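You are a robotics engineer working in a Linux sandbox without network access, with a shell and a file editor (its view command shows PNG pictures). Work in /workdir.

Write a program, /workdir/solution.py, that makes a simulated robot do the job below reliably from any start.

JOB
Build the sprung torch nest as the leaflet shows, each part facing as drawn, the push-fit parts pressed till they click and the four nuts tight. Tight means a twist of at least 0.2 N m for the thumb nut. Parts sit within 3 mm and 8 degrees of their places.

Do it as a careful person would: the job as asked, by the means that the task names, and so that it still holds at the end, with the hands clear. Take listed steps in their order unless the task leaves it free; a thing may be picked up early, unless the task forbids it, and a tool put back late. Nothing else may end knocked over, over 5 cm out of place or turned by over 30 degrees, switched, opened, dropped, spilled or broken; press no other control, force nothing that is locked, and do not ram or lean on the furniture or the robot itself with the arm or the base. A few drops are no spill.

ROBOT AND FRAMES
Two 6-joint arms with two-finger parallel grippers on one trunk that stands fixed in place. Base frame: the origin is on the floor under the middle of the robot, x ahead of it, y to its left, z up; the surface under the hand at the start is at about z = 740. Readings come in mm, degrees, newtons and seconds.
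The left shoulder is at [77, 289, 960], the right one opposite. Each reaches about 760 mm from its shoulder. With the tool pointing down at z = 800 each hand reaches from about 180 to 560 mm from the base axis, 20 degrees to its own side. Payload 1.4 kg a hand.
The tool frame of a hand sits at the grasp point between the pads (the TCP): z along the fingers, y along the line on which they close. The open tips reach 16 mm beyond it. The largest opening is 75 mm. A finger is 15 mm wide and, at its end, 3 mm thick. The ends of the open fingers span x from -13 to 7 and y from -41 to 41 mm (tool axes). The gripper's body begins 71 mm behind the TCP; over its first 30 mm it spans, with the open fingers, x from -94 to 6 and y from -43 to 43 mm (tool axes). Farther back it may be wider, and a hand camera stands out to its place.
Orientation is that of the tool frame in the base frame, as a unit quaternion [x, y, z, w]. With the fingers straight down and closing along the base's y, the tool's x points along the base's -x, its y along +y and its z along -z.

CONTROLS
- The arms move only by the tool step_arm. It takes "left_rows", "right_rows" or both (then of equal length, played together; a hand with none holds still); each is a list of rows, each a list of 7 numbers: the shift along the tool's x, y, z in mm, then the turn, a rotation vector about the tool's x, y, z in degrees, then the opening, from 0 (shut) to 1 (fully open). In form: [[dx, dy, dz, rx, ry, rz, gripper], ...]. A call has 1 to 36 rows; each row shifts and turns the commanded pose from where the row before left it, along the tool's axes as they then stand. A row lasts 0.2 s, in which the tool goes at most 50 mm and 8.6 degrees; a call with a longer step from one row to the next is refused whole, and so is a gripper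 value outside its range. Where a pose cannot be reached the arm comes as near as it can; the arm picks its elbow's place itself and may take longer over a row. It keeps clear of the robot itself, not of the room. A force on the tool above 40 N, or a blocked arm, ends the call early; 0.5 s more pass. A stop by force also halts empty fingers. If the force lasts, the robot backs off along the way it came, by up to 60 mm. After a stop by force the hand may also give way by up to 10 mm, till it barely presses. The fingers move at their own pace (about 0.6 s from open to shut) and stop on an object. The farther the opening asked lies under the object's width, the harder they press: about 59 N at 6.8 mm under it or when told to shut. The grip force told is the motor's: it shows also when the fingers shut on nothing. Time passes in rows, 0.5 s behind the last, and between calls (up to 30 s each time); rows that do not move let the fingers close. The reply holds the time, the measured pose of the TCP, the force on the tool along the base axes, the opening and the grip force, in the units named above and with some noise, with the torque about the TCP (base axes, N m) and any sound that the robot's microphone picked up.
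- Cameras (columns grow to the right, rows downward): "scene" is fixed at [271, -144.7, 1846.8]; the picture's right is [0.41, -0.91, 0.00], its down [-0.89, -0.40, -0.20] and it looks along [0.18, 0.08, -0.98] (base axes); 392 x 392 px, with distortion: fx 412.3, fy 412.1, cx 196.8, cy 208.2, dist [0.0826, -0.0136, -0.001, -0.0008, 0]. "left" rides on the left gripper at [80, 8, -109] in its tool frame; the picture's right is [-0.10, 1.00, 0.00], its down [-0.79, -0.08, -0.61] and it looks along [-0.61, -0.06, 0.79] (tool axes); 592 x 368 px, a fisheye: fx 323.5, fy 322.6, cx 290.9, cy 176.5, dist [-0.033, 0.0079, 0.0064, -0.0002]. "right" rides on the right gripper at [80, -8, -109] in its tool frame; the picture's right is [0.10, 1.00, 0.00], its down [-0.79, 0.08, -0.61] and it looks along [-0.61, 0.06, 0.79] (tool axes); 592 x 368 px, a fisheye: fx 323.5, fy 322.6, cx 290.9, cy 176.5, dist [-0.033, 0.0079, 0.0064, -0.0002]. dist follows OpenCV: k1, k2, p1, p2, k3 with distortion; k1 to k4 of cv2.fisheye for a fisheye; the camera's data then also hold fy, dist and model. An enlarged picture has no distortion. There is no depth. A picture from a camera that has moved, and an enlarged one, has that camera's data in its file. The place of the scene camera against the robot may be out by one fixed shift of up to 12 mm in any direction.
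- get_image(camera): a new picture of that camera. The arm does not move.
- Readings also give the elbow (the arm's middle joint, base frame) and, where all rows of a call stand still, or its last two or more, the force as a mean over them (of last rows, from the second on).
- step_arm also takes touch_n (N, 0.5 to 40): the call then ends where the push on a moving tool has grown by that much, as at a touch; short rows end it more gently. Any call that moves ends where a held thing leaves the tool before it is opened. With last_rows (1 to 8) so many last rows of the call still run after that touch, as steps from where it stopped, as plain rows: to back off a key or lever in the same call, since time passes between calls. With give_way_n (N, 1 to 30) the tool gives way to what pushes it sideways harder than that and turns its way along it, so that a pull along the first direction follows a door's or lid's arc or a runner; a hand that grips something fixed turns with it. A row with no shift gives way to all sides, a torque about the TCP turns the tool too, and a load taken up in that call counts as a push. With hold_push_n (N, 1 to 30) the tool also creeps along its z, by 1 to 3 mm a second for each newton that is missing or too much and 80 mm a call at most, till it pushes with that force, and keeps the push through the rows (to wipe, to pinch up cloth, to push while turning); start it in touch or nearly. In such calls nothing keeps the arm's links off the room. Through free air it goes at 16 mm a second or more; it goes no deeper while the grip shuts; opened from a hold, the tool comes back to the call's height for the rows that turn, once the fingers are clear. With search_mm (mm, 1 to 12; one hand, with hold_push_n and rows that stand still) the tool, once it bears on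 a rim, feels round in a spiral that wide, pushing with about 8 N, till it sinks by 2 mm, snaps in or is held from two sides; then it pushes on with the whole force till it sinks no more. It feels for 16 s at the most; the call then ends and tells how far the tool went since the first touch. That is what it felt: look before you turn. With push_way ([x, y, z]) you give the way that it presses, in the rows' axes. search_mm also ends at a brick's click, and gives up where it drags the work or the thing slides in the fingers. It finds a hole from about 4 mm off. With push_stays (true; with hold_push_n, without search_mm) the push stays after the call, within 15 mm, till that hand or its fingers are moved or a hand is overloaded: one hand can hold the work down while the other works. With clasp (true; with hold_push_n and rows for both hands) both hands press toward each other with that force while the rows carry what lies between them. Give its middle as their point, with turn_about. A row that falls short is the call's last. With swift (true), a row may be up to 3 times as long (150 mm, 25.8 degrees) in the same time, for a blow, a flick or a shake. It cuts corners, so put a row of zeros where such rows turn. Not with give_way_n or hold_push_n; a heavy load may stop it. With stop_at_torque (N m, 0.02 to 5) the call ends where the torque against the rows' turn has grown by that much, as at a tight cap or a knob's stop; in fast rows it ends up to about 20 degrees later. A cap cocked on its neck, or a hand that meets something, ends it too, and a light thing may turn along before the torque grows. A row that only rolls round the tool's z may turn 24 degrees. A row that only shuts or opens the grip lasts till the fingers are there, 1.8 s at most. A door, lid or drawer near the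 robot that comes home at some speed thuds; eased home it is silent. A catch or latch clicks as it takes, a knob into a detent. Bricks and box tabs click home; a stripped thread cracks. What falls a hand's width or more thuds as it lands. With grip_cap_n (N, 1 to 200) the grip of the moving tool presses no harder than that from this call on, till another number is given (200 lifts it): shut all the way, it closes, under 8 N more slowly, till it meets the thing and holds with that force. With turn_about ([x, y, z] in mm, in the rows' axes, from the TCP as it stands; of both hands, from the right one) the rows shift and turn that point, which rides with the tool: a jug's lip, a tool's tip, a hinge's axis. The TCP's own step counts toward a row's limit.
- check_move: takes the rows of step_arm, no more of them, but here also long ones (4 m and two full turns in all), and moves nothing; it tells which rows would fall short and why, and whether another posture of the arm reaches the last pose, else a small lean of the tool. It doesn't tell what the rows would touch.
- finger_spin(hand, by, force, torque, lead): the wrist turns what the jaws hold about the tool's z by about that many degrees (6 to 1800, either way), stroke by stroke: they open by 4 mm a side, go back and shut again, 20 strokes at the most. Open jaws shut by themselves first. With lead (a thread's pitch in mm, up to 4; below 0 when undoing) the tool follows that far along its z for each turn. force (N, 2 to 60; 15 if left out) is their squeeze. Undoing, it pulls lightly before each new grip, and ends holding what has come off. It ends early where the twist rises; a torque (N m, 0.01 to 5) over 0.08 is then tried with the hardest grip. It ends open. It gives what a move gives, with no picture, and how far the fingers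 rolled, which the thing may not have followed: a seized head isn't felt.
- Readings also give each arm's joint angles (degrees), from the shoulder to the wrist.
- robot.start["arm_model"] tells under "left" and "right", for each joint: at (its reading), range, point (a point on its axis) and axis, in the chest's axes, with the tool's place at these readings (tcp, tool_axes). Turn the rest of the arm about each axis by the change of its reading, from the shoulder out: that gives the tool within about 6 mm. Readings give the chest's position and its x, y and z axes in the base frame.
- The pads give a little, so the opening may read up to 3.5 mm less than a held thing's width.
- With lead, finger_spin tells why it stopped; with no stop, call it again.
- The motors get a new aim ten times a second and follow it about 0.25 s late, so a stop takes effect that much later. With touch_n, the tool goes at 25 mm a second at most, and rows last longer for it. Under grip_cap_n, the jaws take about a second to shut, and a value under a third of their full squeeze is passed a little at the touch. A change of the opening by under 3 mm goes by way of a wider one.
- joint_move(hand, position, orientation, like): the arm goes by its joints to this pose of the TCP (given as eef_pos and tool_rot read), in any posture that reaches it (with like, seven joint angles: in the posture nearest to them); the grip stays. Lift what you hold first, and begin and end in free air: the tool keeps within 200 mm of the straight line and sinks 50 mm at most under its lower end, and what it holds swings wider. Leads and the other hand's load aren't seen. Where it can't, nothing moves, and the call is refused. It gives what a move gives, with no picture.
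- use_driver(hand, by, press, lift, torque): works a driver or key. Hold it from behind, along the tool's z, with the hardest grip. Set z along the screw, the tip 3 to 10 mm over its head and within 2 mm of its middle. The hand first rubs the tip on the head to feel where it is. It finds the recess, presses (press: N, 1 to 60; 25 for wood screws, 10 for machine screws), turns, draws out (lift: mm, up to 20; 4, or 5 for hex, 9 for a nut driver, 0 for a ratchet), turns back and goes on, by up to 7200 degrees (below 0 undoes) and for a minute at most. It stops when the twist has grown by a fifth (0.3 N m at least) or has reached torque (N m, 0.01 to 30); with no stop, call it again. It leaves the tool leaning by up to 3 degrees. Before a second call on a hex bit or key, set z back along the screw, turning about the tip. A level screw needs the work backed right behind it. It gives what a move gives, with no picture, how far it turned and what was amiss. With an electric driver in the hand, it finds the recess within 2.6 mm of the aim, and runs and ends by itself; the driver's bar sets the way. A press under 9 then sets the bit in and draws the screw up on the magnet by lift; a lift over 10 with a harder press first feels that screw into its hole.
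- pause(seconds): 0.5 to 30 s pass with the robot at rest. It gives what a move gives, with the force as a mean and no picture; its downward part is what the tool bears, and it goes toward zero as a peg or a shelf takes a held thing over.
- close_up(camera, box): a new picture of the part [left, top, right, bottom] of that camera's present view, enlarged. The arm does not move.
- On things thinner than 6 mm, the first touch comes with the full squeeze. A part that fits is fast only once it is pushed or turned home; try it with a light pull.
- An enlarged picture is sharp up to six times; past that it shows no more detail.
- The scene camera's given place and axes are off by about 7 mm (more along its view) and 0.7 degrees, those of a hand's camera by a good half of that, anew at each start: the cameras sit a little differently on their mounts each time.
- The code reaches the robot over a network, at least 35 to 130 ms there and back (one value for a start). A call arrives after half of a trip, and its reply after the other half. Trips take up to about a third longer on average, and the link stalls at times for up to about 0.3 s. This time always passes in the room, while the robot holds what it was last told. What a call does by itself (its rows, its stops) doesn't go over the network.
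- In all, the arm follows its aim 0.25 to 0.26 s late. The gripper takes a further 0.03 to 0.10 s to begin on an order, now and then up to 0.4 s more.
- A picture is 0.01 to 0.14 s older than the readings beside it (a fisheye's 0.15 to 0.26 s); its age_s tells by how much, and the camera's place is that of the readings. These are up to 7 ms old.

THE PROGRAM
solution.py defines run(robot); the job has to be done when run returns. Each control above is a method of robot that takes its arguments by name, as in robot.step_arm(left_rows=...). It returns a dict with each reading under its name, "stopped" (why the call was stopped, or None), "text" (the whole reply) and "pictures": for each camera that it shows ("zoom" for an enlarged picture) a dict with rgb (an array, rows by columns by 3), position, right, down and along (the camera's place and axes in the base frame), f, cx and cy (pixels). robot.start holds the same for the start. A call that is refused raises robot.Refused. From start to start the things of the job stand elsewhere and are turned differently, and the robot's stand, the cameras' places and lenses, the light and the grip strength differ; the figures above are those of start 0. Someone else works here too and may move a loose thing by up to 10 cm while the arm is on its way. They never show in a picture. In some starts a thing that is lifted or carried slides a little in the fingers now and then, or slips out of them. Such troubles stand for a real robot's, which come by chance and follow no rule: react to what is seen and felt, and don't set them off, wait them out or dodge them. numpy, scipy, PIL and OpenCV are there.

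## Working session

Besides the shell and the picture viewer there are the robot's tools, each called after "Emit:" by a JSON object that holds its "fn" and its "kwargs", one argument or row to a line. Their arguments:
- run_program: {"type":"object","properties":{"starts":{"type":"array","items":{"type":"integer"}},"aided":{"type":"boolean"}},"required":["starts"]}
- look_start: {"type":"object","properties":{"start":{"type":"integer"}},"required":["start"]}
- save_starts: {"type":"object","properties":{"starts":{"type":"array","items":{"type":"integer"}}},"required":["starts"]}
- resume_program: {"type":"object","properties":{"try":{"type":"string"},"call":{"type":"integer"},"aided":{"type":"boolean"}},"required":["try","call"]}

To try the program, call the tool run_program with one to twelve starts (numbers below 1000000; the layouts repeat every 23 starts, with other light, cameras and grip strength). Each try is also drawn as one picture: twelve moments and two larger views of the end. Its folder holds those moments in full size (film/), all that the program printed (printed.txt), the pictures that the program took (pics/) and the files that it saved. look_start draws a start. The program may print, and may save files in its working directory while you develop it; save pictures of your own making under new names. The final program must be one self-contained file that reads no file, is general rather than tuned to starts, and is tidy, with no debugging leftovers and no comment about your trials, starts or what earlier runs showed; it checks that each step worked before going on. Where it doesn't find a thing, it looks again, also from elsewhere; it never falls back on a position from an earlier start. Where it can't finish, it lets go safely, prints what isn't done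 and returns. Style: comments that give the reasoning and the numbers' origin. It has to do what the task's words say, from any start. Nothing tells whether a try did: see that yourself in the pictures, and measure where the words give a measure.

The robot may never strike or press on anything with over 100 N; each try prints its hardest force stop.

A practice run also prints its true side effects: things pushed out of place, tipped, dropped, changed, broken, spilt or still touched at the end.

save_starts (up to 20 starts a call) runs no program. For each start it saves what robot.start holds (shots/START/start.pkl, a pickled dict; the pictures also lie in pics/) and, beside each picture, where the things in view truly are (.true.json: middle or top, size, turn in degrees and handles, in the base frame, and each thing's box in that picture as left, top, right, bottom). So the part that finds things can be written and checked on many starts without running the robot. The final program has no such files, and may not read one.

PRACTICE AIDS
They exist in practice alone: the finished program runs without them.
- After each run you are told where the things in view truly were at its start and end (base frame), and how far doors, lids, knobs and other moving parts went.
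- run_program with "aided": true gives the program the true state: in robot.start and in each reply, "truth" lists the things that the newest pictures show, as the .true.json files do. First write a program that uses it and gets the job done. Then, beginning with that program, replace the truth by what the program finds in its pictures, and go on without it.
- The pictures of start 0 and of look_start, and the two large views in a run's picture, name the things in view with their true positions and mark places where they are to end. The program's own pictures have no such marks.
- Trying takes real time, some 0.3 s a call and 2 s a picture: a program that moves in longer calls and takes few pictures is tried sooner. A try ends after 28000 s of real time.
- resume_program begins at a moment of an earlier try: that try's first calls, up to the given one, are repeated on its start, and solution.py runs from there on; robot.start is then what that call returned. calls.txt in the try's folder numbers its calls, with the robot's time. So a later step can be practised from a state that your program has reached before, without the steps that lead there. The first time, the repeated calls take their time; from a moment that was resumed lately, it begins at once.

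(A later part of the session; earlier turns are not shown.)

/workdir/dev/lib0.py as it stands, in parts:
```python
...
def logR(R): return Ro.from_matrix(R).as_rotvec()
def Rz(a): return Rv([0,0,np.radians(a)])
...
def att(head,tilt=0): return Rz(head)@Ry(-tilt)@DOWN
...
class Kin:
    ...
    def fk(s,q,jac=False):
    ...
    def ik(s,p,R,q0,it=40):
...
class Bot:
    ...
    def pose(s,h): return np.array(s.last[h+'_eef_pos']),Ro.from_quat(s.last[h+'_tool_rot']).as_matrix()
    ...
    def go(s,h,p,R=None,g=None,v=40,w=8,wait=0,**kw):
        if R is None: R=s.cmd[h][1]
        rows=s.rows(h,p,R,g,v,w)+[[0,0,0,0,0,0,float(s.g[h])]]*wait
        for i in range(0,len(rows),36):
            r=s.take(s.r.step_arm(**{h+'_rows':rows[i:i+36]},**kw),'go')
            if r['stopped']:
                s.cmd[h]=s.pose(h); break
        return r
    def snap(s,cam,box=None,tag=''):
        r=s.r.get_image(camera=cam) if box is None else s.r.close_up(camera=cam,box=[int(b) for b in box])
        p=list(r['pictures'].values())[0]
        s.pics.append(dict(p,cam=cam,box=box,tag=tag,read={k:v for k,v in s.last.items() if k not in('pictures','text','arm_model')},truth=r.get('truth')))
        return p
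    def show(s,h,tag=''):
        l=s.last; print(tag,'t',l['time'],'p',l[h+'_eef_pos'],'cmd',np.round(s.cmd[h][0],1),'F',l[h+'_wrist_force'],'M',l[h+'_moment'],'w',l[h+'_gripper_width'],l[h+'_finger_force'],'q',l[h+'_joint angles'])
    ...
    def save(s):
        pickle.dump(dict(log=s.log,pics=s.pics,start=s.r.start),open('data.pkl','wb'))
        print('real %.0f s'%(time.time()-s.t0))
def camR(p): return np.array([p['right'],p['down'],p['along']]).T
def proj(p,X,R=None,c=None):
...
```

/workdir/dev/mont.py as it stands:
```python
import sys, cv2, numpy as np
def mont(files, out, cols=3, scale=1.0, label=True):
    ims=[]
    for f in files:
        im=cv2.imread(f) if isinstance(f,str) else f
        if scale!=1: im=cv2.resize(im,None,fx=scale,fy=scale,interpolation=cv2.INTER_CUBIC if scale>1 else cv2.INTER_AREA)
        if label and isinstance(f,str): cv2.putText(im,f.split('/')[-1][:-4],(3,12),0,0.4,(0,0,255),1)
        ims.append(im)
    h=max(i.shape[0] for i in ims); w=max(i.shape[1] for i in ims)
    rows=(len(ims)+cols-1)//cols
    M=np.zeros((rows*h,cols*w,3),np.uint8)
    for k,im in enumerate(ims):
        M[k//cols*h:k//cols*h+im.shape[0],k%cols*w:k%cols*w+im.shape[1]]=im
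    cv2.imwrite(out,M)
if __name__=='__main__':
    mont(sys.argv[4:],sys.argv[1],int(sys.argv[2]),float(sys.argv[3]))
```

Emit:
{"fn": "run_program", "kwargs": {
  "starts": [4,5,7,10],
  "aided": true
}}

```text
start 4: the program ran to its end; ended at 7 s after 2 calls; force stops 0; side effects: none; picture: runs/005_start4/film.png
truly, at the start (base frame, mm): nest base middle [564.0, -64.0, 779.0], turned -97.0 degrees; die spring middle [570.0, 102.0, 755.0], turned 162.0 degrees; die spring middle [335.0, -61.0, 755.0], turned -17.0 degrees; die spring middle [400.0, -32.0, 755.0], turned 158.0 degrees; die spring middle [488.0, 102.0, 755.0], turned -151.0 degrees; nest plate middle [622.0, 236.0, 751.0], turned 93.0 degrees; guide bush middle [358.0, -135.0, 748.0], turned -156.0 degrees; guide bush middle [674.0, -207.0, 748.0], turned 54.0 degrees; guide bush middle [667.0, 13.0, 748.0], turned 169.0 degrees; guide bush middle [450.0, -250.0, 748.0], turned 113.0 degrees; limit switch middle [448.0, -126.0, 755.0], turned 58.0 degrees; stop buffer middle [378.0, 173.0, 753.0], turned 164.0 degrees; stop buffer middle [393.0, 16.0, 753.0], turned -16.0 degrees; thumb nut middle [432.0, -325.0, 747.0], turned 92.0 degrees; thumb nut middle [546.0, -220.0, 747.0], turned 44.0 degrees; thumb nut middle [623.0, -269.0, 747.0], turned 143.0 degrees
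truly, at the end (base frame, mm): nest base middle [564.0, -64.0, 779.0], turned -97.0 degrees; die spring middle [570.0, 102.0, 755.0], turned 162.0 degrees; die spring middle [335.0, -61.0, 755.0], turned -17.0 degrees; die spring middle [400.0, -32.0, 755.0], turned 158.0 degrees; die spring middle [488.0, 102.0, 755.0], turned -151.0 degrees; nest plate middle [622.0, 236.0, 751.0], turned 93.0 degrees; guide bush middle [358.0, -135.0, 748.0], turned -156.0 degrees; guide bush middle [674.0, -207.0, 748.0], turned 54.0 degrees; guide bush middle [667.0, 13.0, 748.0], turned 169.0 degrees; guide bush middle [450.0, -250.0, 748.0], turned 113.0 degrees; limit switch middle [448.0, -126.0, 755.0], turned 58.0 degrees; stop buffer middle [378.0, 173.0, 753.0], turned 164.0 degrees; stop buffer middle [393.0, 16.0, 753.0], turned -16.0 degrees; thumb nut middle [432.0, -325.0, 747.0], turned 92.0 degrees; thumb nut middle [546.0, -220.0, 747.0], turned 44.0 degrees; thumb nut middle [623.0, -269.0, 747.0], turned 143.0 degrees
1797874464.734433 1797874469.198452
real 7 s

start 5: the program ran to its end; ended at 7 s after 2 calls; force stops 0; side effects: none; picture: runs/005_start5/film.png
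truly, at the start (base frame, mm): nest base middle [532.0, -78.0, 779.0], turned -90.0 degrees; die spring middle [338.0, -10.0, 755.0], turned 102.0 degrees; die spring middle [533.0, 212.0, 755.0], turned -20.0 degrees; die spring middle [403.0, -183.0, 755.0], turned 40.0 degrees; die spring middle [293.0, 9.0, 755.0], turned 136.0 degrees; nest plate middle [639.0, 202.0, 751.0], turned 71.0 degrees; guide bush middle [423.0, -12.0, 748.0], turned 15.0 degrees; guide bush middle [588.0, -315.0, 748.0], turned 91.0 degrees; guide bush middle [499.0, -271.0, 748.0], turned -134.0 degrees; guide bush middle [682.0, -279.0, 748.0], turned 123.0 degrees; limit switch middle [690.0, -97.0, 755.0], turned -53.0 degrees; stop buffer middle [401.0, 49.0, 753.0], turned -160.0 degrees; stop buffer middle [465.0, 144.0, 753.0], turned -125.0 degrees; thumb nut middle [465.0, -346.0, 747.0], turned -161.0 degrees; thumb nut middle [371.0, -331.0, 747.0], turned 81.0 degrees; thumb nut middle [317.0, -242.0, 747.0], turned -136.0 degrees
truly, at the end (base frame, mm): nest base middle [532.0, -78.0, 779.0], turned -90.0 degrees; die spring middle [338.0, -10.0, 755.0], turned 102.0 degrees; die spring middle [533.0, 212.0, 755.0], turned -20.0 degrees; die spring middle [403.0, -183.0, 755.0], turned 40.0 degrees; die spring middle [293.0, 9.0, 755.0], turned 136.0 degrees; nest plate middle [639.0, 202.0, 751.0], turned 71.0 degrees; guide bush middle [423.0, -12.0, 748.0], turned 15.0 degrees; guide bush middle [588.0, -315.0, 748.0], turned 91.0 degrees; guide bush middle [499.0, -271.0, 748.0], turned -134.0 degrees; guide bush middle [682.0, -279.0, 748.0], turned 123.0 degrees; limit switch middle [690.0, -97.0, 755.0], turned -53.0 degrees; stop buffer middle [401.0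, 49.0, 753.0], turned -160.0 degrees; stop buffer middle [465.0, 144.0, 753.0], turned -125.0 degrees; thumb nut middle [465.0, -346.0, 747.0], turned -161.0 degrees; thumb nut middle [371.0, -331.0, 747.0], turned 81.0 degrees; thumb nut middle [317.0, -242.0, 747.0], turned -136.0 degrees
1797874473.3787715 1797874478.0862157
real 6 s

start 7: the program ran to its end; ended at 7 s after 2 calls; force stops 0; side effects: none; picture: runs/005_start7/film.png
truly, at the start (base frame, mm): nest base middle [526.0, -160.0, 779.0], turned -92.0 degrees; die spring middle [419.0, 56.0, 755.0], turned 105.0 degrees; die spring middle [449.0, -2.0, 755.0], turned -143.0 degrees; die spring middle [465.0, 142.0, 755.0], turned -97.0 degrees; die spring middle [660.0, -90.0, 755.0], turned 65.0 degrees; nest plate middle [640.0, 91.0, 751.0], turned -93.0 degrees; guide bush middle [421.0, -278.0, 748.0], turned -21.0 degrees; guide bush middle [580.0, -456.0, 748.0], turned -105.0 degrees; guide bush middle [486.0, -436.0, 748.0], turned -64.0 degrees; guide bush middle [686.0, -184.0, 748.0], turned 122.0 degrees; limit switch middle [372.0, -282.0, 755.0], turned 172.0 degrees; stop buffer middle [520.0, -5.0, 753.0], turned -65.0 degrees; stop buffer middle [415.0, 191.0, 753.0], turned 0.0 degrees; thumb nut middle [396.0, -466.0, 747.0], turned 19.0 degrees; thumb nut middle [302.0, -208.0, 747.0], turned 158.0 degrees; thumb nut middle [632.0, -255.0, 747.0], turned -83.0 degrees
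truly, at the end (base frame, mm): nest base middle [526.0, -160.0, 779.0], turned -92.0 degrees; die spring middle [419.0, 56.0, 755.0], turned 105.0 degrees; die spring middle [449.0, -2.0, 755.0], turned -143.0 degrees; die spring middle [465.0, 142.0, 755.0], turned -97.0 degrees; die spring middle [660.0, -90.0, 755.0], turned 65.0 degrees; nest plate middle [640.0, 91.0, 751.0], turned -93.0 degrees; guide bush middle [421.0, -278.0, 748.0], turned -21.0 degrees; guide bush middle [580.0, -456.0, 748.0], turned -105.0 degrees; guide bush middle [486.0, -436.0, 748.0], turned -64.0 degrees; guide bush middle [686.0, -184.0, 748.0], turned 122.0 degrees; limit switch middle [372.0, -282.0, 755.0], turned 172.0 degrees; stop buffer middle [520.0, -5.0, 753.0], turned -65.0 degrees; stop buffer middle [415.0, 191.0, 753.0], turned 0.0 degrees; thumb nut middle [396.0, -466.0, 747.0], turned 19.0 degrees; thumb nut middle [302.0, -208.0, 747.0], turned 158.0 degrees; thumb nut middle [632.0, -255.0, 747.0], turned -83.0 degrees
1797874457.6305861 1797874461.5877469
real 6 s

start 10: the program ran to its end; ended at 7 s after 2 calls; force stops 0; side effects: none; picture: runs/005_start10/film.png
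truly, at the start (base frame, mm): nest base middle [539.0, -57.0, 779.0], turned -89.0 degrees; die spring middle [649.0, -15.0, 755.0], turned -32.0 degrees; die spring middle [443.0, -3.0, 755.0], turned -16.0 degrees; die spring middle [383.0, 177.0, 755.0], turned -73.0 degrees; die spring middle [426.0, 238.0, 755.0], turned -53.0 degrees; nest plate middle [629.0, 202.0, 751.0], turned -82.0 degrees; guide bush middle [587.0, -359.0, 748.0], turned -28.0 degrees; guide bush middle [667.0, -396.0, 748.0], turned 162.0 degrees; guide bush middle [407.0, -114.0, 748.0], turned -53.0 degrees; guide bush middle [755.0, -298.0, 748.0], turned 142.0 degrees; limit switch middle [449.0, -280.0, 755.0], turned 128.0 degrees; stop buffer middle [674.0, -68.0, 753.0], turned 93.0 degrees; stop buffer middle [435.0, 65.0, 753.0], turned -154.0 degrees; thumb nut middle [418.0, -202.0, 747.0], turned -128.0 degrees; thumb nut middle [511.0, -245.0, 747.0], turned -9.0 degrees; thumb nut middle [444.0, -65.0, 747.0], turned -66.0 degrees
truly, at the end (base frame, mm): nest base middle [539.0, -57.0, 779.0], turned -89.0 degrees; die spring middle [649.0, -15.0, 755.0], turned -32.0 degrees; die spring middle [443.0, -3.0, 755.0], turned -16.0 degrees; die spring middle [383.0, 177.0, 755.0], turned -73.0 degrees; die spring middle [426.0, 238.0, 755.0], turned -53.0 degrees; nest plate middle [629.0, 202.0, 751.0], turned -82.0 degrees; guide bush middle [587.0, -359.0, 748.0], turned -28.0 degrees; guide bush middle [667.0, -396.0, 748.0], turned 162.0 degrees; guide bush middle [407.0, -114.0, 748.0], turned -53.0 degrees; guide bush middle [755.0, -298.0, 748.0], turned 142.0 degrees; limit switch middle [449.0, -280.0, 755.0], turned 128.0 degrees; stop buffer middle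 [674.0, -68.0, 753.0], turned 93.0 degrees; stop buffer middle [435.0, 65.0, 753.0], turned -154.0 degrees; thumb nut middle [418.0, -202.0, 747.0], turned -128.0 degrees; thumb nut middle [511.0, -245.0, 747.0], turned -9.0 degrees; thumb nut middle [444.0, -65.0, 747.0], turned -66.0 degrees
1797874473.67183 1797874478.4315794
real 6 s
```

```bash
cd /workdir; ls runs; cat runs/*_start{4,5,7,10}/printed.txt;  python3 dev/mont.py v/a.png 2 1.6 runs/*_start{4,5,7,10}/pics/001_zoom.png
```

```text
002_start0
003_start1
004_start1
005_start10
005_start4
005_start5
005_start7
1797874464.734433 1797874469.198452
real 7 s
1797874473.3787715 1797874478.0862157
real 6 s
1797874457.6305861 1797874461.5877469
real 6 s
1797874473.67183 1797874478.4315794
real 6 s
```

View /workdir/v/a.png

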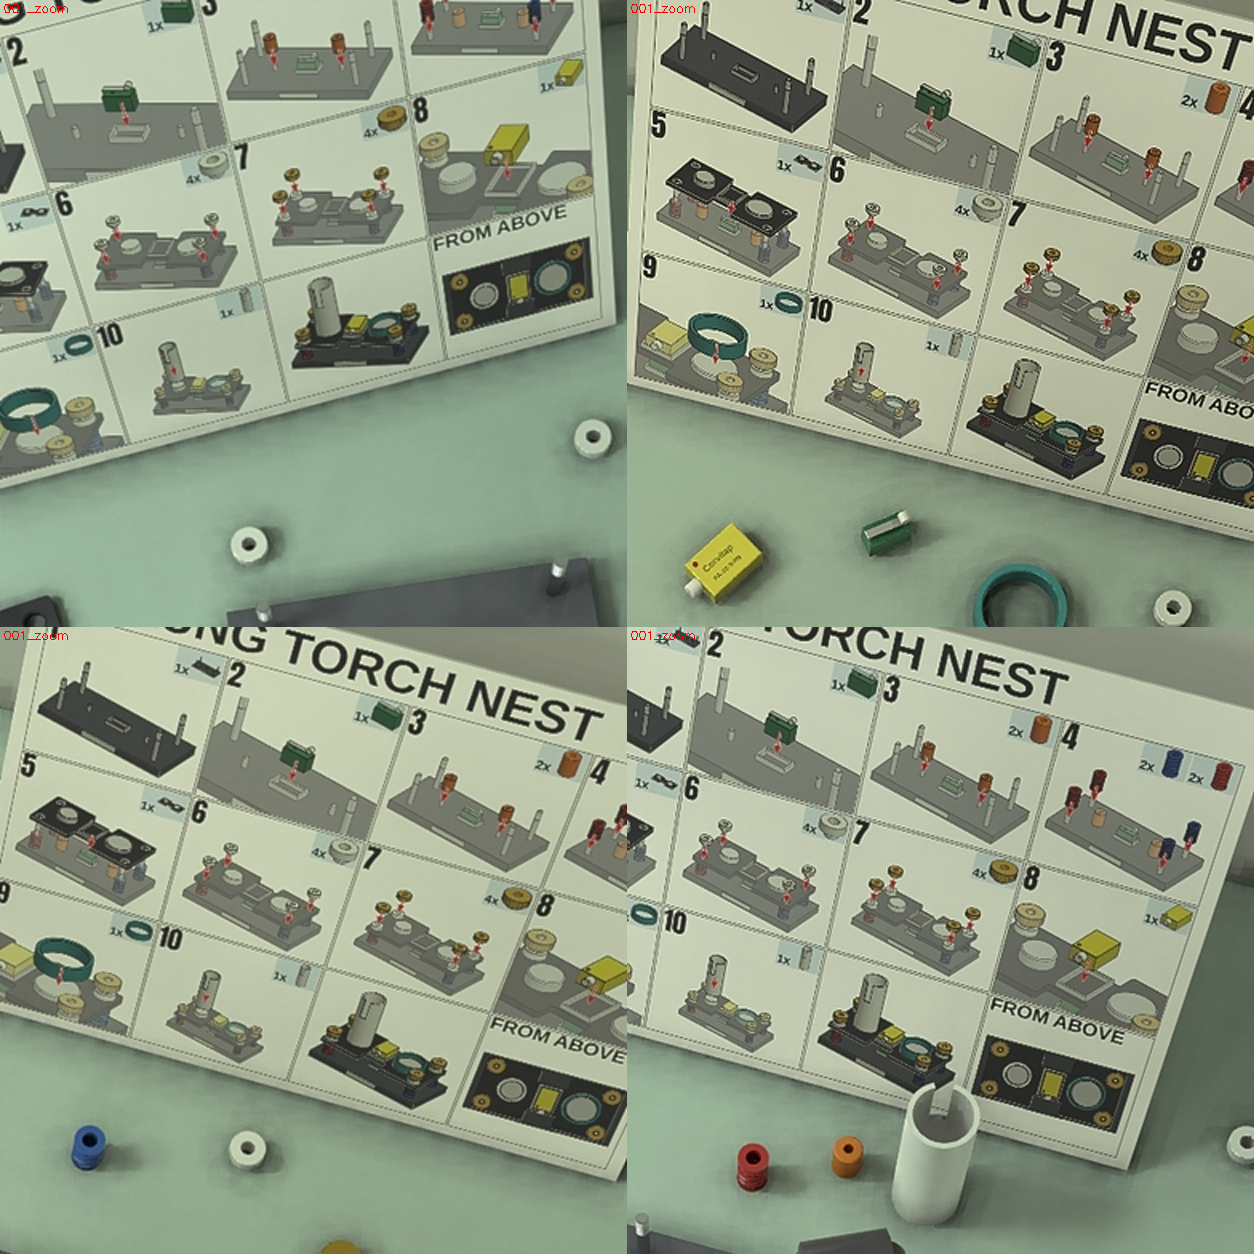

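```bash
cd /workdir; cat >> dev/lib0.py <<'E'
CAMP={'left':np.array([80,8,-109.]),'right':np.array([80,-8,-109.])}
def zoomat(b,h,X,half_mm,tag='',minw=98):
    """close-up round a base-frame point, by the read pose"""
    p0=b.r.start['pictures'][h]
    Rs=Ro.from_quat(b.r.start[h+'_tool_rot']).as_matrix(); Rc=Rs.T@camR(p0)
    p,R=b.pose(h); c=p+R@CAMP[h]
    u=proj(p0,X,R@Rc,c); w=max(minw/2,half_mm*323/np.linalg.norm(X-c)); w=min(w,183)
    u=np.clip(u,[w,w],[591-w,367-w])
    return b.snap(h,[u[0]-w,u[1]-w,u[0]+w,u[1]+w],tag)
E
cat > solution.py <<'E'
import sys; sys.path.insert(0,'/workdir/dev')
from lib0 import *
def run(robot):
    b=Bot(robot); h='right'
    b.go(h,[509,-199,860],att(13,10),g=0.55,wait=1); b.show(h)
    b.snap(h); zoomat(b,h,np.array([509,-199,800]),40)
    b.go(h,[512,-199,790],att(13,10),v=15,wait=1); b.show(h)
    b.snap(h)
    b.go(h,[512,-199,790],att(13,10),g=0,wait=4); b.show(h)
    b.snap(h)
    for k in range(1,5):
        r=b.go(h,[512-5*k,-199,790],v=3,wait=2); b.show(h)
    r=b.go(h,[470,-180,790],v=5,wait=2); b.show(h)
    r=b.go(h,[470,-100,790],v=5,wait=2); b.show(h)
    b.snap(h)
    b.go(h,b.cmd[h][0],g=0.5,wait=3); b.show(h)
    b.go(h,b.cmd[h][0]+[0,0,80],wait=1); b.show(h)
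    b.snap(h)
    b.save()
E
```

```text
(no output)
```

Emit:
{"fn": "run_program", "kwargs": {
  "starts": [1],
  "aided": true
}}

```text
start 1: the program ran to its end; ended at 21 s after 17 calls; force stops 0; side effects: none; picture: runs/006_start1/film.png
truly, at the start (base frame, mm): nest base middle [544.0, -113.0, 779.0], turned -91.0 degrees; die spring middle [379.0, 61.0, 755.0], turned -97.0 degrees; die spring middle [646.0, -22.0, 755.0], turned -93.0 degrees; die spring middle [551.0, 169.0, 755.0], turned -172.0 degrees; die spring middle [402.0, -20.0, 755.0], turned 103.0 degrees; nest plate middle [659.0, 138.0, 751.0], turned -91.0 degrees; guide bush middle [391.0, -169.0, 748.0], turned 155.0 degrees; guide bush middle [447.0, -108.0, 748.0], turned -63.0 degrees; guide bush middle [401.0, -347.0, 748.0], turned 88.0 degrees; guide bush middle [447.0, -319.0, 748.0], turned -106.0 degrees; limit switch middle [457.0, 220.0, 755.0], turned 74.0 degrees; stop buffer middle [448.0, 123.0, 753.0], turned 162.0 degrees; stop buffer middle [455.0, 31.0, 753.0], turned 102.0 degrees; thumb nut middle [652.0, -421.0, 747.0], turned 158.0 degrees; thumb nut middle [291.0, -274.0, 747.0], turned -134.0 degrees; thumb nut middle [459.0, -259.0, 747.0], turned 179.0 degrees
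truly, at the end (base frame, mm): nest base middle [523.0, -103.0, 779.0], turned -103.0 degrees; die spring middle [379.0, 61.0, 755.0], turned -97.0 degrees; die spring middle [646.0, -22.0, 755.0], turned -93.0 degrees; die spring middle [551.0, 169.0, 755.0], turned -172.0 degrees; die spring middle [402.0, -20.0, 755.0], turned 103.0 degrees; nest plate middle [659.0, 138.0, 751.0], turned -91.0 degrees; guide bush middle [391.0, -169.0, 748.0], turned 155.0 degrees; guide bush middle [447.0, -108.0, 748.0], turned -63.0 degrees; guide bush middle [401.0, -347.0, 748.0], turned 88.0 degrees; guide bush middle [447.0, -319.0, 748.0], turned -106.0 degrees; limit switch middle [457.0, 220.0, 755.0], turned 74.0 degrees; stop buffer middle [448.0, 123.0, 753.0], turned 162.0 degrees; stop buffer middle [455.0, 31.0, 753.0], turned 102.0 degrees; thumb nut middle [652.0, -421.0, 747.0], turned 158.0 degrees; thumb nut middle [291.0, -274.0, 747.0], turned -134.0 degrees; thumb nut middle [459.0, -259.0, 747.0], turned 179.0 degrees
 t 2.1 p [503.4, -201.9, 863.2] cmd [ 509. -199.  860.] F [-7.8, -2.0, -0.7] M [0.02, 0.05, -0.02] w 41.0 0.1 q [12.4, 45.8, 0.0, 66.3, 58.7, 89.9, 0.2]
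 t 4.0 p [514.5, -199.3, 798.4] cmd [ 512. -199.  790.] F [0.6, -0.8, 1.5] M [0.01, 0.05, -0.01] w 41.0 0.0 q [12.4, 51.3, 0.0, 71.5, 46.6, 89.9, 0.0]
 t 5.9 p [513.3, -197.9, 796.0] cmd [ 512. -199.  790.] F [1.9, 0.1, 2.8] M [-0.03, 0.1, -0.06] w 7.7 51.1 q [12.5, 51.3, 0.0, 72.2, 45.9, 89.5, 0.1]
 t 7.3 p [513.0, -197.5, 795.9] cmd [ 507. -199.  790.] F [6.9, 0.5, 3.6] M [-0.02, 0.14, -0.03] w 7.7 50.7 q [12.6, 50.6, 0.0, 73.4, 44.6, 89.6, 0.1]
 t 8.6 p [512.8, -197.5, 795.8] cmd [ 502. -199.  790.] F [6.7, 1.1, 2.2] M [0.02, 0.13, -0.04] w 7.7 51.1 q [12.7, 49.7, 0.0, 75.2, 42.9, 89.7, 0.1]
 t 10.0 p [512.6, -197.2, 795.7] cmd [ 497. -199.  790.] F [6.2, 1.1, 1.7] M [0.09, 0.1, -0.02] w 7.7 50.7 q [12.7, 48.5, 0.0, 77.5, 40.7, 89.8, 0.1]
 t 11.3 p [512.3, -197.2, 795.6] cmd [ 492. -199.  790.] F [7.7, 0.9, 0.6] M [0.1, 0.15, -0.01] w 7.7 50.6 q [12.8, 47.6, 0.0, 79.1, 39.0, 89.9, 0.1]
 t 13.5 p [509.7, -195.8, 795.1] cmd [ 470. -180.  790.] F [10.9, -3.9, -0.2] M [0.48, 0.15, 0.12] w 7.8 51.0 q [14.0, 44.5, 0.0, 85.3, 32.8, 93.0, 1.8]
STOP go stopped in row 16 (right hand): the held thing left the tool; the commanded pose is now the measured one
 t 17.1 p [475.1, -122.6, 791.4] cmd [ 475.1 -122.6  791.4] F [4.3, 2.3, -1.2] M [0.05, 0.02, -0.04] w 0.0 29.8 q [24.0, 49.0, 0.0, 77.4, 43.5, 95.0, 10.7]
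 t 19.4 p [475.1, -122.8, 791.2] cmd [ 475.1 -122.6  791.4] F [-0.2, 0.3, 0.0] M [0.0, 0.01, 0.01] w 38.0 0.0 q [23.9, 49.1, 0.0, 77.4, 43.5, 95.0, 10.7]
 t 20.5 p [473.6, -124.3, 868.1] cmd [ 475.1 -122.6  871.4] F [-1.3, -0.3, -1.9] M [0.03, -0.03, 0.03] w 38.0 0.0 q [23.9, 43.6, 0.0, 68.9, 57.7, 95.2, 10.7]
real 28 s
```

```bash
cd /workdir; python3 dev/mont.py v/a.png 3 0.8 $(ls runs/006_start1/pics/*.png | grep -v 000_)
```

```text
(no output)
```

View /workdir/v/a.png

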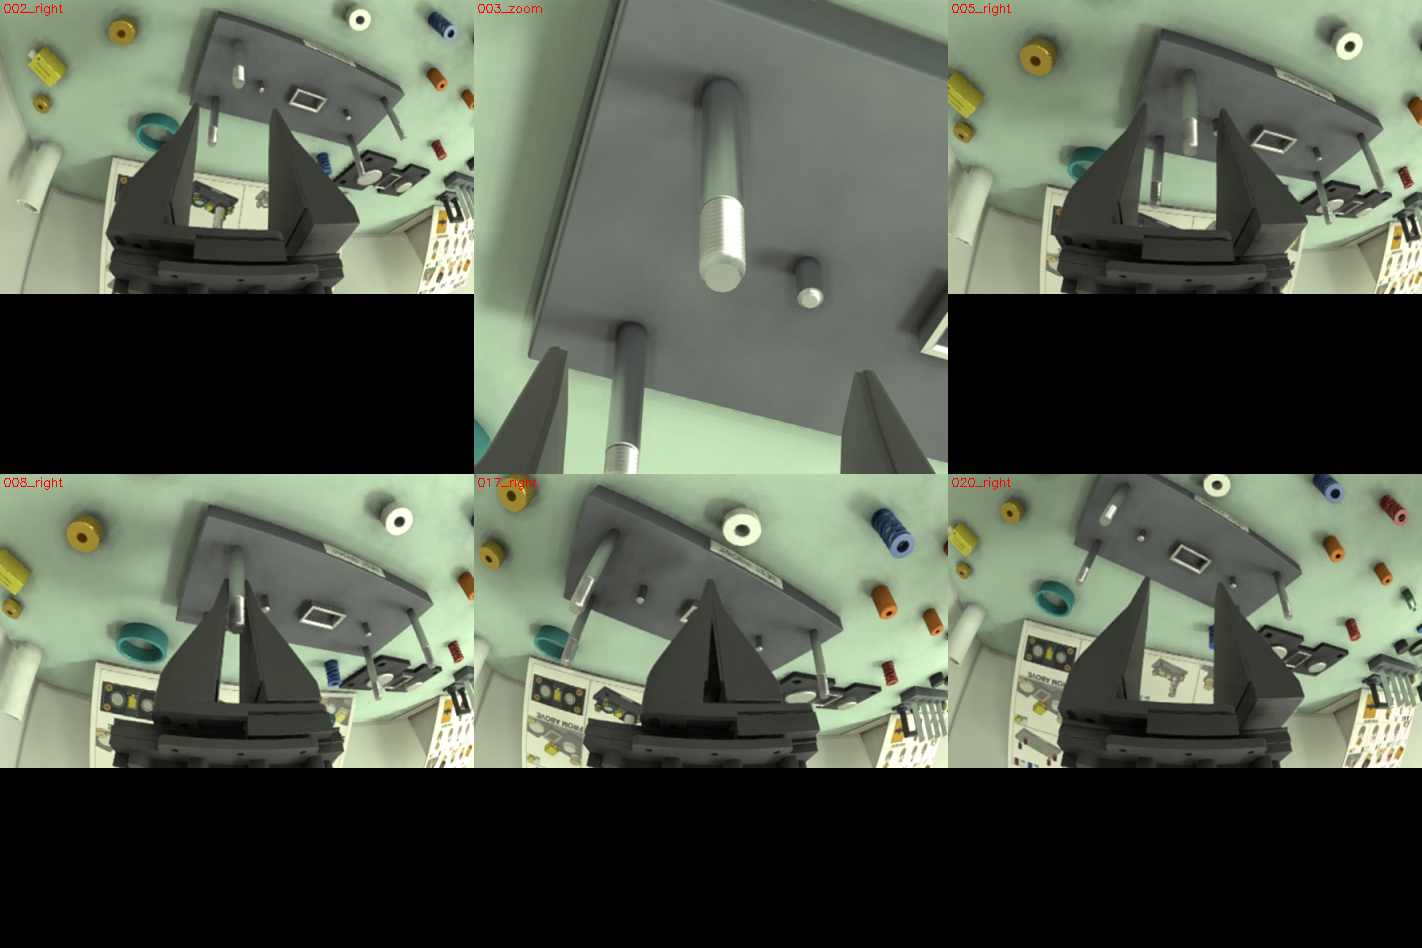

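```bash
cd /workdir; cat > solution.py <<'E'
import sys; sys.path.insert(0,'/workdir/dev')
from lib0 import *
def run(robot):
    b=Bot(robot)
    T={t['name']:t for t in robot.start['truth']}
    rng=np.random.default_rng(0)
    for h,tg in (('right',T['nest base']['centre']),('left',T['nest base']['centre'])):
        K=Kin(robot.start,h); n=0; home=b.cmd[h]
        sy=-300 if h=='right' else 300
        todo=[]
        while len(todo)<(26 if h=='right' else 12):
            p=np.array([rng.uniform(330,640),rng.uniform(-330,60) if h=='right' else rng.uniform(-60,150),rng.uniform(860,930)])
            rad=np.degrees(np.arctan2(p[1]-sy,p[0]-60))
            hd=rad+rng.uniform(-100,100); R=att(hd,rng.uniform(-25,45))
            c=p+R@CAMP[h]; look=R@[-.61,0,.79]; d=np.array([tg[0],tg[1],752])-c
            if look@d/np.linalg.norm(d)<0.87 or np.linalg.norm(d)>380: continue
            if (R.T@d)@[-.79,0,-.61]>20: continue
            q,e=K.ik(p,R,b.q(h))
            if e>0.1 or np.min(np.minimum(q-K.rng[:,0],K.rng[:,1]-q))<0.1 or q[2]<0.5: continue
            todo.append((p,R,q))
        q=b.q(h)
        while todo:
            i=int(np.argmin([np.abs(t[2]-q).sum() for t in todo])); p,R,q=todo.pop(i)
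            b.go(h,p,R,g=0.0 if n%2 else 0.3,wait=3); n+=1
            b.snap(h,tag='cal')
        b.go(h,*home,g=1)
    b.save()
E
```

```text
(no output)
```

Emit:
{"fn": "run_program", "kwargs": {
  "starts": [1,5],
  "aided": true
}}

```text
start 1: the program ran to its end; ended at 89 s after 78 calls; force stops 0; side effects: none; picture: runs/007_start1/film.png
truly, at the start (base frame, mm): nest base middle [544.0, -113.0, 779.0], turned -91.0 degrees; die spring middle [379.0, 61.0, 755.0], turned -97.0 degrees; die spring middle [646.0, -22.0, 755.0], turned -93.0 degrees; die spring middle [551.0, 169.0, 755.0], turned -172.0 degrees; die spring middle [402.0, -20.0, 755.0], turned 103.0 degrees; nest plate middle [659.0, 138.0, 751.0], turned -91.0 degrees; guide bush middle [391.0, -169.0, 748.0], turned 155.0 degrees; guide bush middle [447.0, -108.0, 748.0], turned -63.0 degrees; guide bush middle [401.0, -347.0, 748.0], turned 88.0 degrees; guide bush middle [447.0, -319.0, 748.0], turned -106.0 degrees; limit switch middle [457.0, 220.0, 755.0], turned 74.0 degrees; stop buffer middle [448.0, 123.0, 753.0], turned 162.0 degrees; stop buffer middle [455.0, 31.0, 753.0], turned 102.0 degrees; thumb nut middle [652.0, -421.0, 747.0], turned 158.0 degrees; thumb nut middle [291.0, -274.0, 747.0], turned -134.0 degrees; thumb nut middle [459.0, -259.0, 747.0], turned 179.0 degrees
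truly, at the end (base frame, mm): nest base middle [544.0, -113.0, 779.0], turned -91.0 degrees; die spring middle [379.0, 61.0, 755.0], turned -97.0 degrees; die spring middle [646.0, -22.0, 755.0], turned -93.0 degrees; die spring middle [551.0, 169.0, 755.0], turned -172.0 degrees; die spring middle [402.0, -20.0, 755.0], turned 103.0 degrees; nest plate middle [659.0, 138.0, 751.0], turned -91.0 degrees; guide bush middle [391.0, -169.0, 748.0], turned 155.0 degrees; guide bush middle [447.0, -108.0, 748.0], turned -63.0 degrees; guide bush middle [401.0, -347.0, 748.0], turned 88.0 degrees; guide bush middle [447.0, -319.0, 748.0], turned -106.0 degrees; limit switch middle [457.0, 220.0, 755.0], turned 74.0 degrees; stop buffer middle [448.0, 123.0, 753.0], turned 162.0 degrees; stop buffer middle [455.0, 31.0, 753.0], turned 102.0 degrees; thumb nut middle [652.0, -421.0, 747.0], turned 158.0 degrees; thumb nut middle [291.0, -274.0, 747.0], turned -134.0 degrees; thumb nut middle [459.0, -259.0, 747.0], turned 179.0 degrees
real 117 s

start 5: the program ran to its end; ended at 79 s after 78 calls; force stops 0; side effects: none; picture: runs/007_start5/film.png
truly, at the start (base frame, mm): nest base middle [532.0, -78.0, 779.0], turned -90.0 degrees; die spring middle [338.0, -10.0, 755.0], turned 102.0 degrees; die spring middle [533.0, 212.0, 755.0], turned -20.0 degrees; die spring middle [403.0, -183.0, 755.0], turned 40.0 degrees; die spring middle [293.0, 9.0, 755.0], turned 136.0 degrees; nest plate middle [639.0, 202.0, 751.0], turned 71.0 degrees; guide bush middle [423.0, -12.0, 748.0], turned 15.0 degrees; guide bush middle [588.0, -315.0, 748.0], turned 91.0 degrees; guide bush middle [499.0, -271.0, 748.0], turned -134.0 degrees; guide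 bush middle [682.0, -279.0, 748.0], turned 123.0 degrees; limit switch middle [690.0, -97.0, 755.0], turned -53.0 degrees; stop buffer middle [401.0, 49.0, 753.0], turned -160.0 degrees; stop buffer middle [465.0, 144.0, 753.0], turned -125.0 degrees; thumb nut middle [465.0, -346.0, 747.0], turned -161.0 degrees; thumb nut middle [371.0, -331.0, 747.0], turned 81.0 degrees; thumb nut middle [317.0, -242.0, 747.0], turned -136.0 degrees
truly, at the end (base frame, mm): nest base middle [532.0, -78.0, 779.0], turned -90.0 degrees; die spring middle [338.0, -10.0, 755.0], turned 102.0 degrees; die spring middle [533.0, 212.0, 755.0], turned -20.0 degrees; die spring middle [403.0, -183.0, 755.0], turned 40.0 degrees; die spring middle [293.0, 9.0, 755.0], turned 136.0 degrees; nest plate middle [639.0, 202.0, 751.0], turned 71.0 degrees; guide bush middle [423.0, -12.0, 748.0], turned 15.0 degrees; guide bush middle [588.0, -315.0, 748.0], turned 91.0 degrees; guide bush middle [499.0, -271.0, 748.0], turned -134.0 degrees; guide bush middle [682.0, -279.0, 748.0], turned 123.0 degrees; limit switch middle [690.0, -97.0, 755.0], turned -53.0 degrees; stop buffer middle [401.0, 49.0, 753.0], turned -160.0 degrees; stop buffer middle [465.0, 144.0, 753.0], turned -125.0 degrees; thumb nut middle [465.0, -346.0, 747.0], turned -161.0 degrees; thumb nut middle [371.0, -331.0, 747.0], turned 81.0 degrees; thumb nut middle [317.0, -242.0, 747.0], turned -136.0 degrees
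real 111 s
```

```bash
cd /workdir; cat > dev/s3.py <<'E'
import sys,json; sys.path.insert(0,'dev')
from lib0 import *
def load(f):
    p=json.load(open(f)); 
    for k in('position','right','down','along'): p[k]=np.array(p[k])
    return p
def back(p,u,z):
    d=camR(p)@np.array([(u[0]-p['cx'])/p['f'],(u[1]-p['cy'])/p['f'],1]); return p['position']+d*(z-p['position'][2])/d[2]
p=load('runs/002_start0/pics/008_zoom.json')
def L(pts,ox,oy,c,yaw):
    for n,(u,v,z) in pts.items():
        X=back(p,((u-ox)/1.3,(v-oy)/1.3),z); print(n,np.round(Rz(-yaw)@(X-c),1))
H=[(657,1126),(583,1235),(947,1288),(877,1399)]
c=np.mean([back(p,((u-510)/1.3,(v-1020)/1.3),746) for u,v in H],0); print(c)
L({'h%d'%i:(*h,746) for i,h in enumerate(H)}|{'big':(677,1207,758),'bigL':(632,1207,758),'small':(853,1301,761),'smallL':(819,1301,761),'f1':(764,1204,752),'f2':(819,1237,752),'f3':(769,1311,752),'f4':(713,1278,752),'w1':(777,1168,746),'w2':(852,1207,746),'w3':(757,1360,746),'w4':(680,1319,746),'w5':(700,1288,746),'w6':(775,1328,746),'w7':(830,1236,746),'w8':(760,1197,746)},510,1020,c,83)
p=load('runs/002_start0/pics/009_zoom.json')
c=back(p,((1265-1020)/1.3,(1278-1020)/1.3),758); print(c)
L({'c1':(1320,1050,752),'c2':(1486,1180,752),'c3':(1037,1390,752),'p1':(1327,1066,818),'p2':(1444,1154,818),'p3':(1096,1346,818),'pin1':(1331,1194,764),'pin2':(1197,1358,764),'k1':(1270,1238,758),'k2':(1304,1265,758),'k3':(1260,1318,758),'k4':(1226,1291,758)},1020,1020,c,-15)
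d=pickle.load(open('runs/007_start1/data.pkl','rb'))
for h in('right','left'):
    K=Kin(d['start'],h); E=[];Q=[]
    for tag,r,cmd in d['log']:
        q=np.radians(np.array(r[h+'_joint angles'])[J]); pp,RR=K.fk(q)
        qc,e=K.ik(*cmd[h],q)
        E.append(np.r_[pp-r[h+'_eef_pos'],np.degrees(logR(RR@Ro.from_quat(r[h+'_tool_rot']).as_matrix().T))]); Q.append(np.degrees(qc-q))
    print(h,'fk err',np.round(np.mean(E,0),2),np.round(np.std(E,0),2)); 
    if h=='right': print(np.round(np.array(Q)[:27].T,1))
E
python3 dev/s3.py
```

```text
[639.2475577  117.43398639 746.        ]
h0 [ 85.  -33.3   0. ]
h1 [85.3 35.2  0. ]
h2 [-85.  -34.6   0. ]
h3 [-85.3  32.7   0. ]
big [49.1  2.  12. ]
bigL [68.2 13.5 12. ]
small [-52.   -0.1  15. ]
smallL [-37.7   8.5  15. ]
f1 [ 14.8 -23.5   6. ]
f2 [-17.9 -22.8   6. ]
f3 [-17.1  23.    6. ]
f4 [15.8 22.6  6. ]
w1 [ 21.1 -45.2   0. ]
w2 [-22.1 -46.9   0. ]
w3 [-24.  46.   0.]
w4 [20.1 47.6  0. ]
w5 [20.2 28.7  0. ]
w6 [-22.8  27.3   0. ]
w7 [-20.8 -28.    0. ]
w8 [ 20.2 -27.6   0. ]
[ 559.83833255 -124.19023625  758.        ]
c1 [109.6  50.7  -6. ]
c2 [107.9 -52.7  -6. ]
c3 [-110.4   51.1   -6. ]
p1 [82.3 34.7 60. ]
p2 [ 82.6 -32.9  60. ]
p3 [-87.9  34.5  60. ]
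pin1 [51.2  0.5  6. ]
pin2 [-52.5   0.5   6. ]
k1 [17.1 10.3  0. ]
k2 [ 16.9 -10.6   0. ]
k3 [-17.  -10.3   0. ]
k4 [-16.8  10.6   0. ]
right fk err [ 0.18  0.11  0.03  0.02 -0.   -0.02] [0.2  0.25 0.21 0.06 0.07 0.05]
[[ 0.3  0.1 -0.2 -0.2  0.2  0.4 -0.2 -0.4  0.4  0.3 -0.2  0.2 -0.3  0.3
   0.4  0.3  0.  -0.3  0.4 -0.2 -0.2 -0.1 -0.1  0.2  0.3 -0.2  0.3]
 [ 0.5  0.4  0.6  0.7  0.6 -0.9 -0.8 -0.5 -0.7  0.4  0.9  0.6  0.6  0.8
   0.7  0.9 -1.3 -1.  -0.8 -0.1  0.6  1.  -1.2 -1.  -0.9  0.1 -0.7]
 [ 0.5 -0.8 -0.7 -0.8 -0.6 -0.5  0.7  0.5  0.8 -0.5 -0.7 -0.3 -0.5 -0.7
  -0.5 -0.9  1.2  1.   0.8  1.8 -0.2  0.1  0.7 -0.6  0.9  0.4  0.6]
 [-0.6  0.5 -0.5 -0.3  0.3  0.3 -0.5 -0.3 -0.7 -0.4  0.4  0.2  0.1  0.3
   0.2 -0.1 -0.3 -0.6 -0.9 -1.1  0.   0.7 -0.3 -0.5  0.1  0.3  0.2]
 [ 0.4 -0.4 -0.3 -0.7  0.3  0.5 -0.3 -0.3  0.5  0.7 -0.3  0.4 -0.5 -0.1
   0.2  0.7 -0.6 -0.3  0.7 -0.3 -0.4 -0.5  0.3 -0.3  0.7 -0.5  0.1]
 [ 0.2 -0.3 -0.3 -0.3 -0.3 -0.1 -0.2  0.2  0.3  0.2  0.1  0.4  0.4 -0.1
   0.3  0.4  0.3  0.1 -0.7 -0.2 -0.3 -0.3  0.4  0.2 -0.3 -0.5  0.4]]
left fk err [-0.    0.19  0.07  0.03 -0.03  0.03] [0.21 0.25 0.19 0.04 0.05 0.06]
```

```bash
cd /workdir; cat >> dev/lib0.py <<'E'
def back(p,u,z):
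    from scipy.optimize import least_squares
    s=least_squares(lambda x: proj(p,[x[0],x[1],z])-u,[500,0]); return np.r_[s.x,z]
E
cat > solution.py <<'E'
import sys; sys.path.insert(0,'/workdir/dev')
from lib0 import *
def run(robot):
    b=Bot(robot); S=robot.start['pictures']['scene']
    sen=back(S,(193,134),750); ring=back(S,(144,158),748); tube=back(S,(147,92),785)
    print(sen,ring,tube)
    jobs={'right':[('nut',[459,-259,747],30),('bush',[447,-319,748],30),('sensor',sen,40),('tube',tube,70),('ring',ring,45),('pocket',[544,-113,755],40),('post',[510,-198,790],45)],
          'left':[('switch',[457,220,755],30),('buffer',[448,123,753],30),('spring',[379,61,755],32),('plate',[659,138,750],110)]}
    for h in jobs:
        sy=-300 if h=='right' else 300; K=Kin(robot.start,h); home=b.cmd[h]
        for n,X,half in jobs[h]:
            X=np.array(X,float); rad=np.degrees(np.arctan2(X[1]-sy,X[0]-60))
            for tilt in (-15,32):
                for t in range(tilt,50,5):
                    R=att(rad,t); d=R@np.array([-.5,0,.866])
                    dist=165 if n not in('tube','plate','pocket','post') else 215
                    p=X-d*dist-R@CAMP[h]; p[2]=max(p[2],800 if n not in('tube','plate','pocket','post','ring') else 850)
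                    q,e=K.ik(p,R,b.q(h))
                    if e<0.1 and q[2]>0.4: break
                if np.linalg.norm(p-b.cmd[h][0])>150 or tilt<0:
                    b.go(h,[*b.cmd[h][0][:2],880]); b.go(h,[p[0],p[1],880],R)
                b.go(h,p,R,g=1,wait=3)
                b.snap(h,tag=n); zoomat(b,h,X,half,n)
        b.go(h,[*b.cmd[h][0][:2],880]); b.go(h,*home,g=1)
    b.save()
E
```

```text
(no output)
```

Emit:
{"fn": "run_program", "kwargs": {
  "starts": [1]
}}

```text
start 1: the program ran to its end; ended at 76 s after 92 calls; force stops 0; side effects: none; picture: runs/008_start1/film.png
truly, at the start (base frame, mm): nest base middle [544.0, -113.0, 779.0], turned -91.0 degrees; die spring middle [379.0, 61.0, 755.0], turned -97.0 degrees; die spring middle [646.0, -22.0, 755.0], turned -93.0 degrees; die spring middle [551.0, 169.0, 755.0], turned -172.0 degrees; die spring middle [402.0, -20.0, 755.0], turned 103.0 degrees; nest plate middle [659.0, 138.0, 751.0], turned -91.0 degrees; guide bush middle [391.0, -169.0, 748.0], turned 155.0 degrees; guide bush middle [447.0, -108.0, 748.0], turned -63.0 degrees; guide bush middle [401.0, -347.0, 748.0], turned 88.0 degrees; guide bush middle [447.0, -319.0, 748.0], turned -106.0 degrees; limit switch middle [457.0, 220.0, 755.0], turned 74.0 degrees; stop buffer middle [448.0, 123.0, 753.0], turned 162.0 degrees; stop buffer middle [455.0, 31.0, 753.0], turned 102.0 degrees; thumb nut middle [652.0, -421.0, 747.0], turned 158.0 degrees; thumb nut middle [291.0, -274.0, 747.0], turned -134.0 degrees; thumb nut middle [459.0, -259.0, 747.0], turned 179.0 degrees
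truly, at the end (base frame, mm): nest base middle [544.0, -113.0, 779.0], turned -91.0 degrees; die spring middle [379.0, 61.0, 755.0], turned -97.0 degrees; die spring middle [646.0, -22.0, 755.0], turned -93.0 degrees; die spring middle [551.0, 169.0, 755.0], turned -172.0 degrees; die spring middle [402.0, -20.0, 755.0], turned 103.0 degrees; nest plate middle [659.0, 138.0, 751.0], turned -91.0 degrees; guide bush middle [391.0, -169.0, 748.0], turned 155.0 degrees; guide bush middle [447.0, -108.0, 748.0], turned -63.0 degrees; guide bush middle [401.0, -347.0, 748.0], turned 88.0 degrees; guide bush middle [447.0, -319.0, 748.0], turned -106.0 degrees; limit switch middle [457.0, 220.0, 755.0], turned 74.0 degrees; stop buffer middle [448.0, 123.0, 753.0], turned 162.0 degrees; stop buffer middle [455.0, 31.0, 753.0], turned 102.0 degrees; thumb nut middle [652.0, -421.0, 747.0], turned 158.0 degrees; thumb nut middle [291.0, -274.0, 747.0], turned -134.0 degrees; thumb nut middle [459.0, -259.0, 747.0], turned 179.0 degrees
[ 594.78747608 -412.79471266  750.        ] [ 670.24203767 -263.3546923   748.        ] [ 788.36536991 -466.50441052  785.        ]
real 118 s
```

```bash
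cd /workdir; python3 - <<'E'
import sys,glob,cv2; sys.path.insert(0,'dev')
from mont import mont
f=sorted(glob.glob('runs/008_start1/pics/*zoom.png'))
ims=[cv2.imread(x)[::-1,::-1].copy() for x in f]
mont(ims[:12],'v/a.png',4,0.68); mont(ims[12:],'v/b.png',4,0.68)
E
```

```text
(no output)
```

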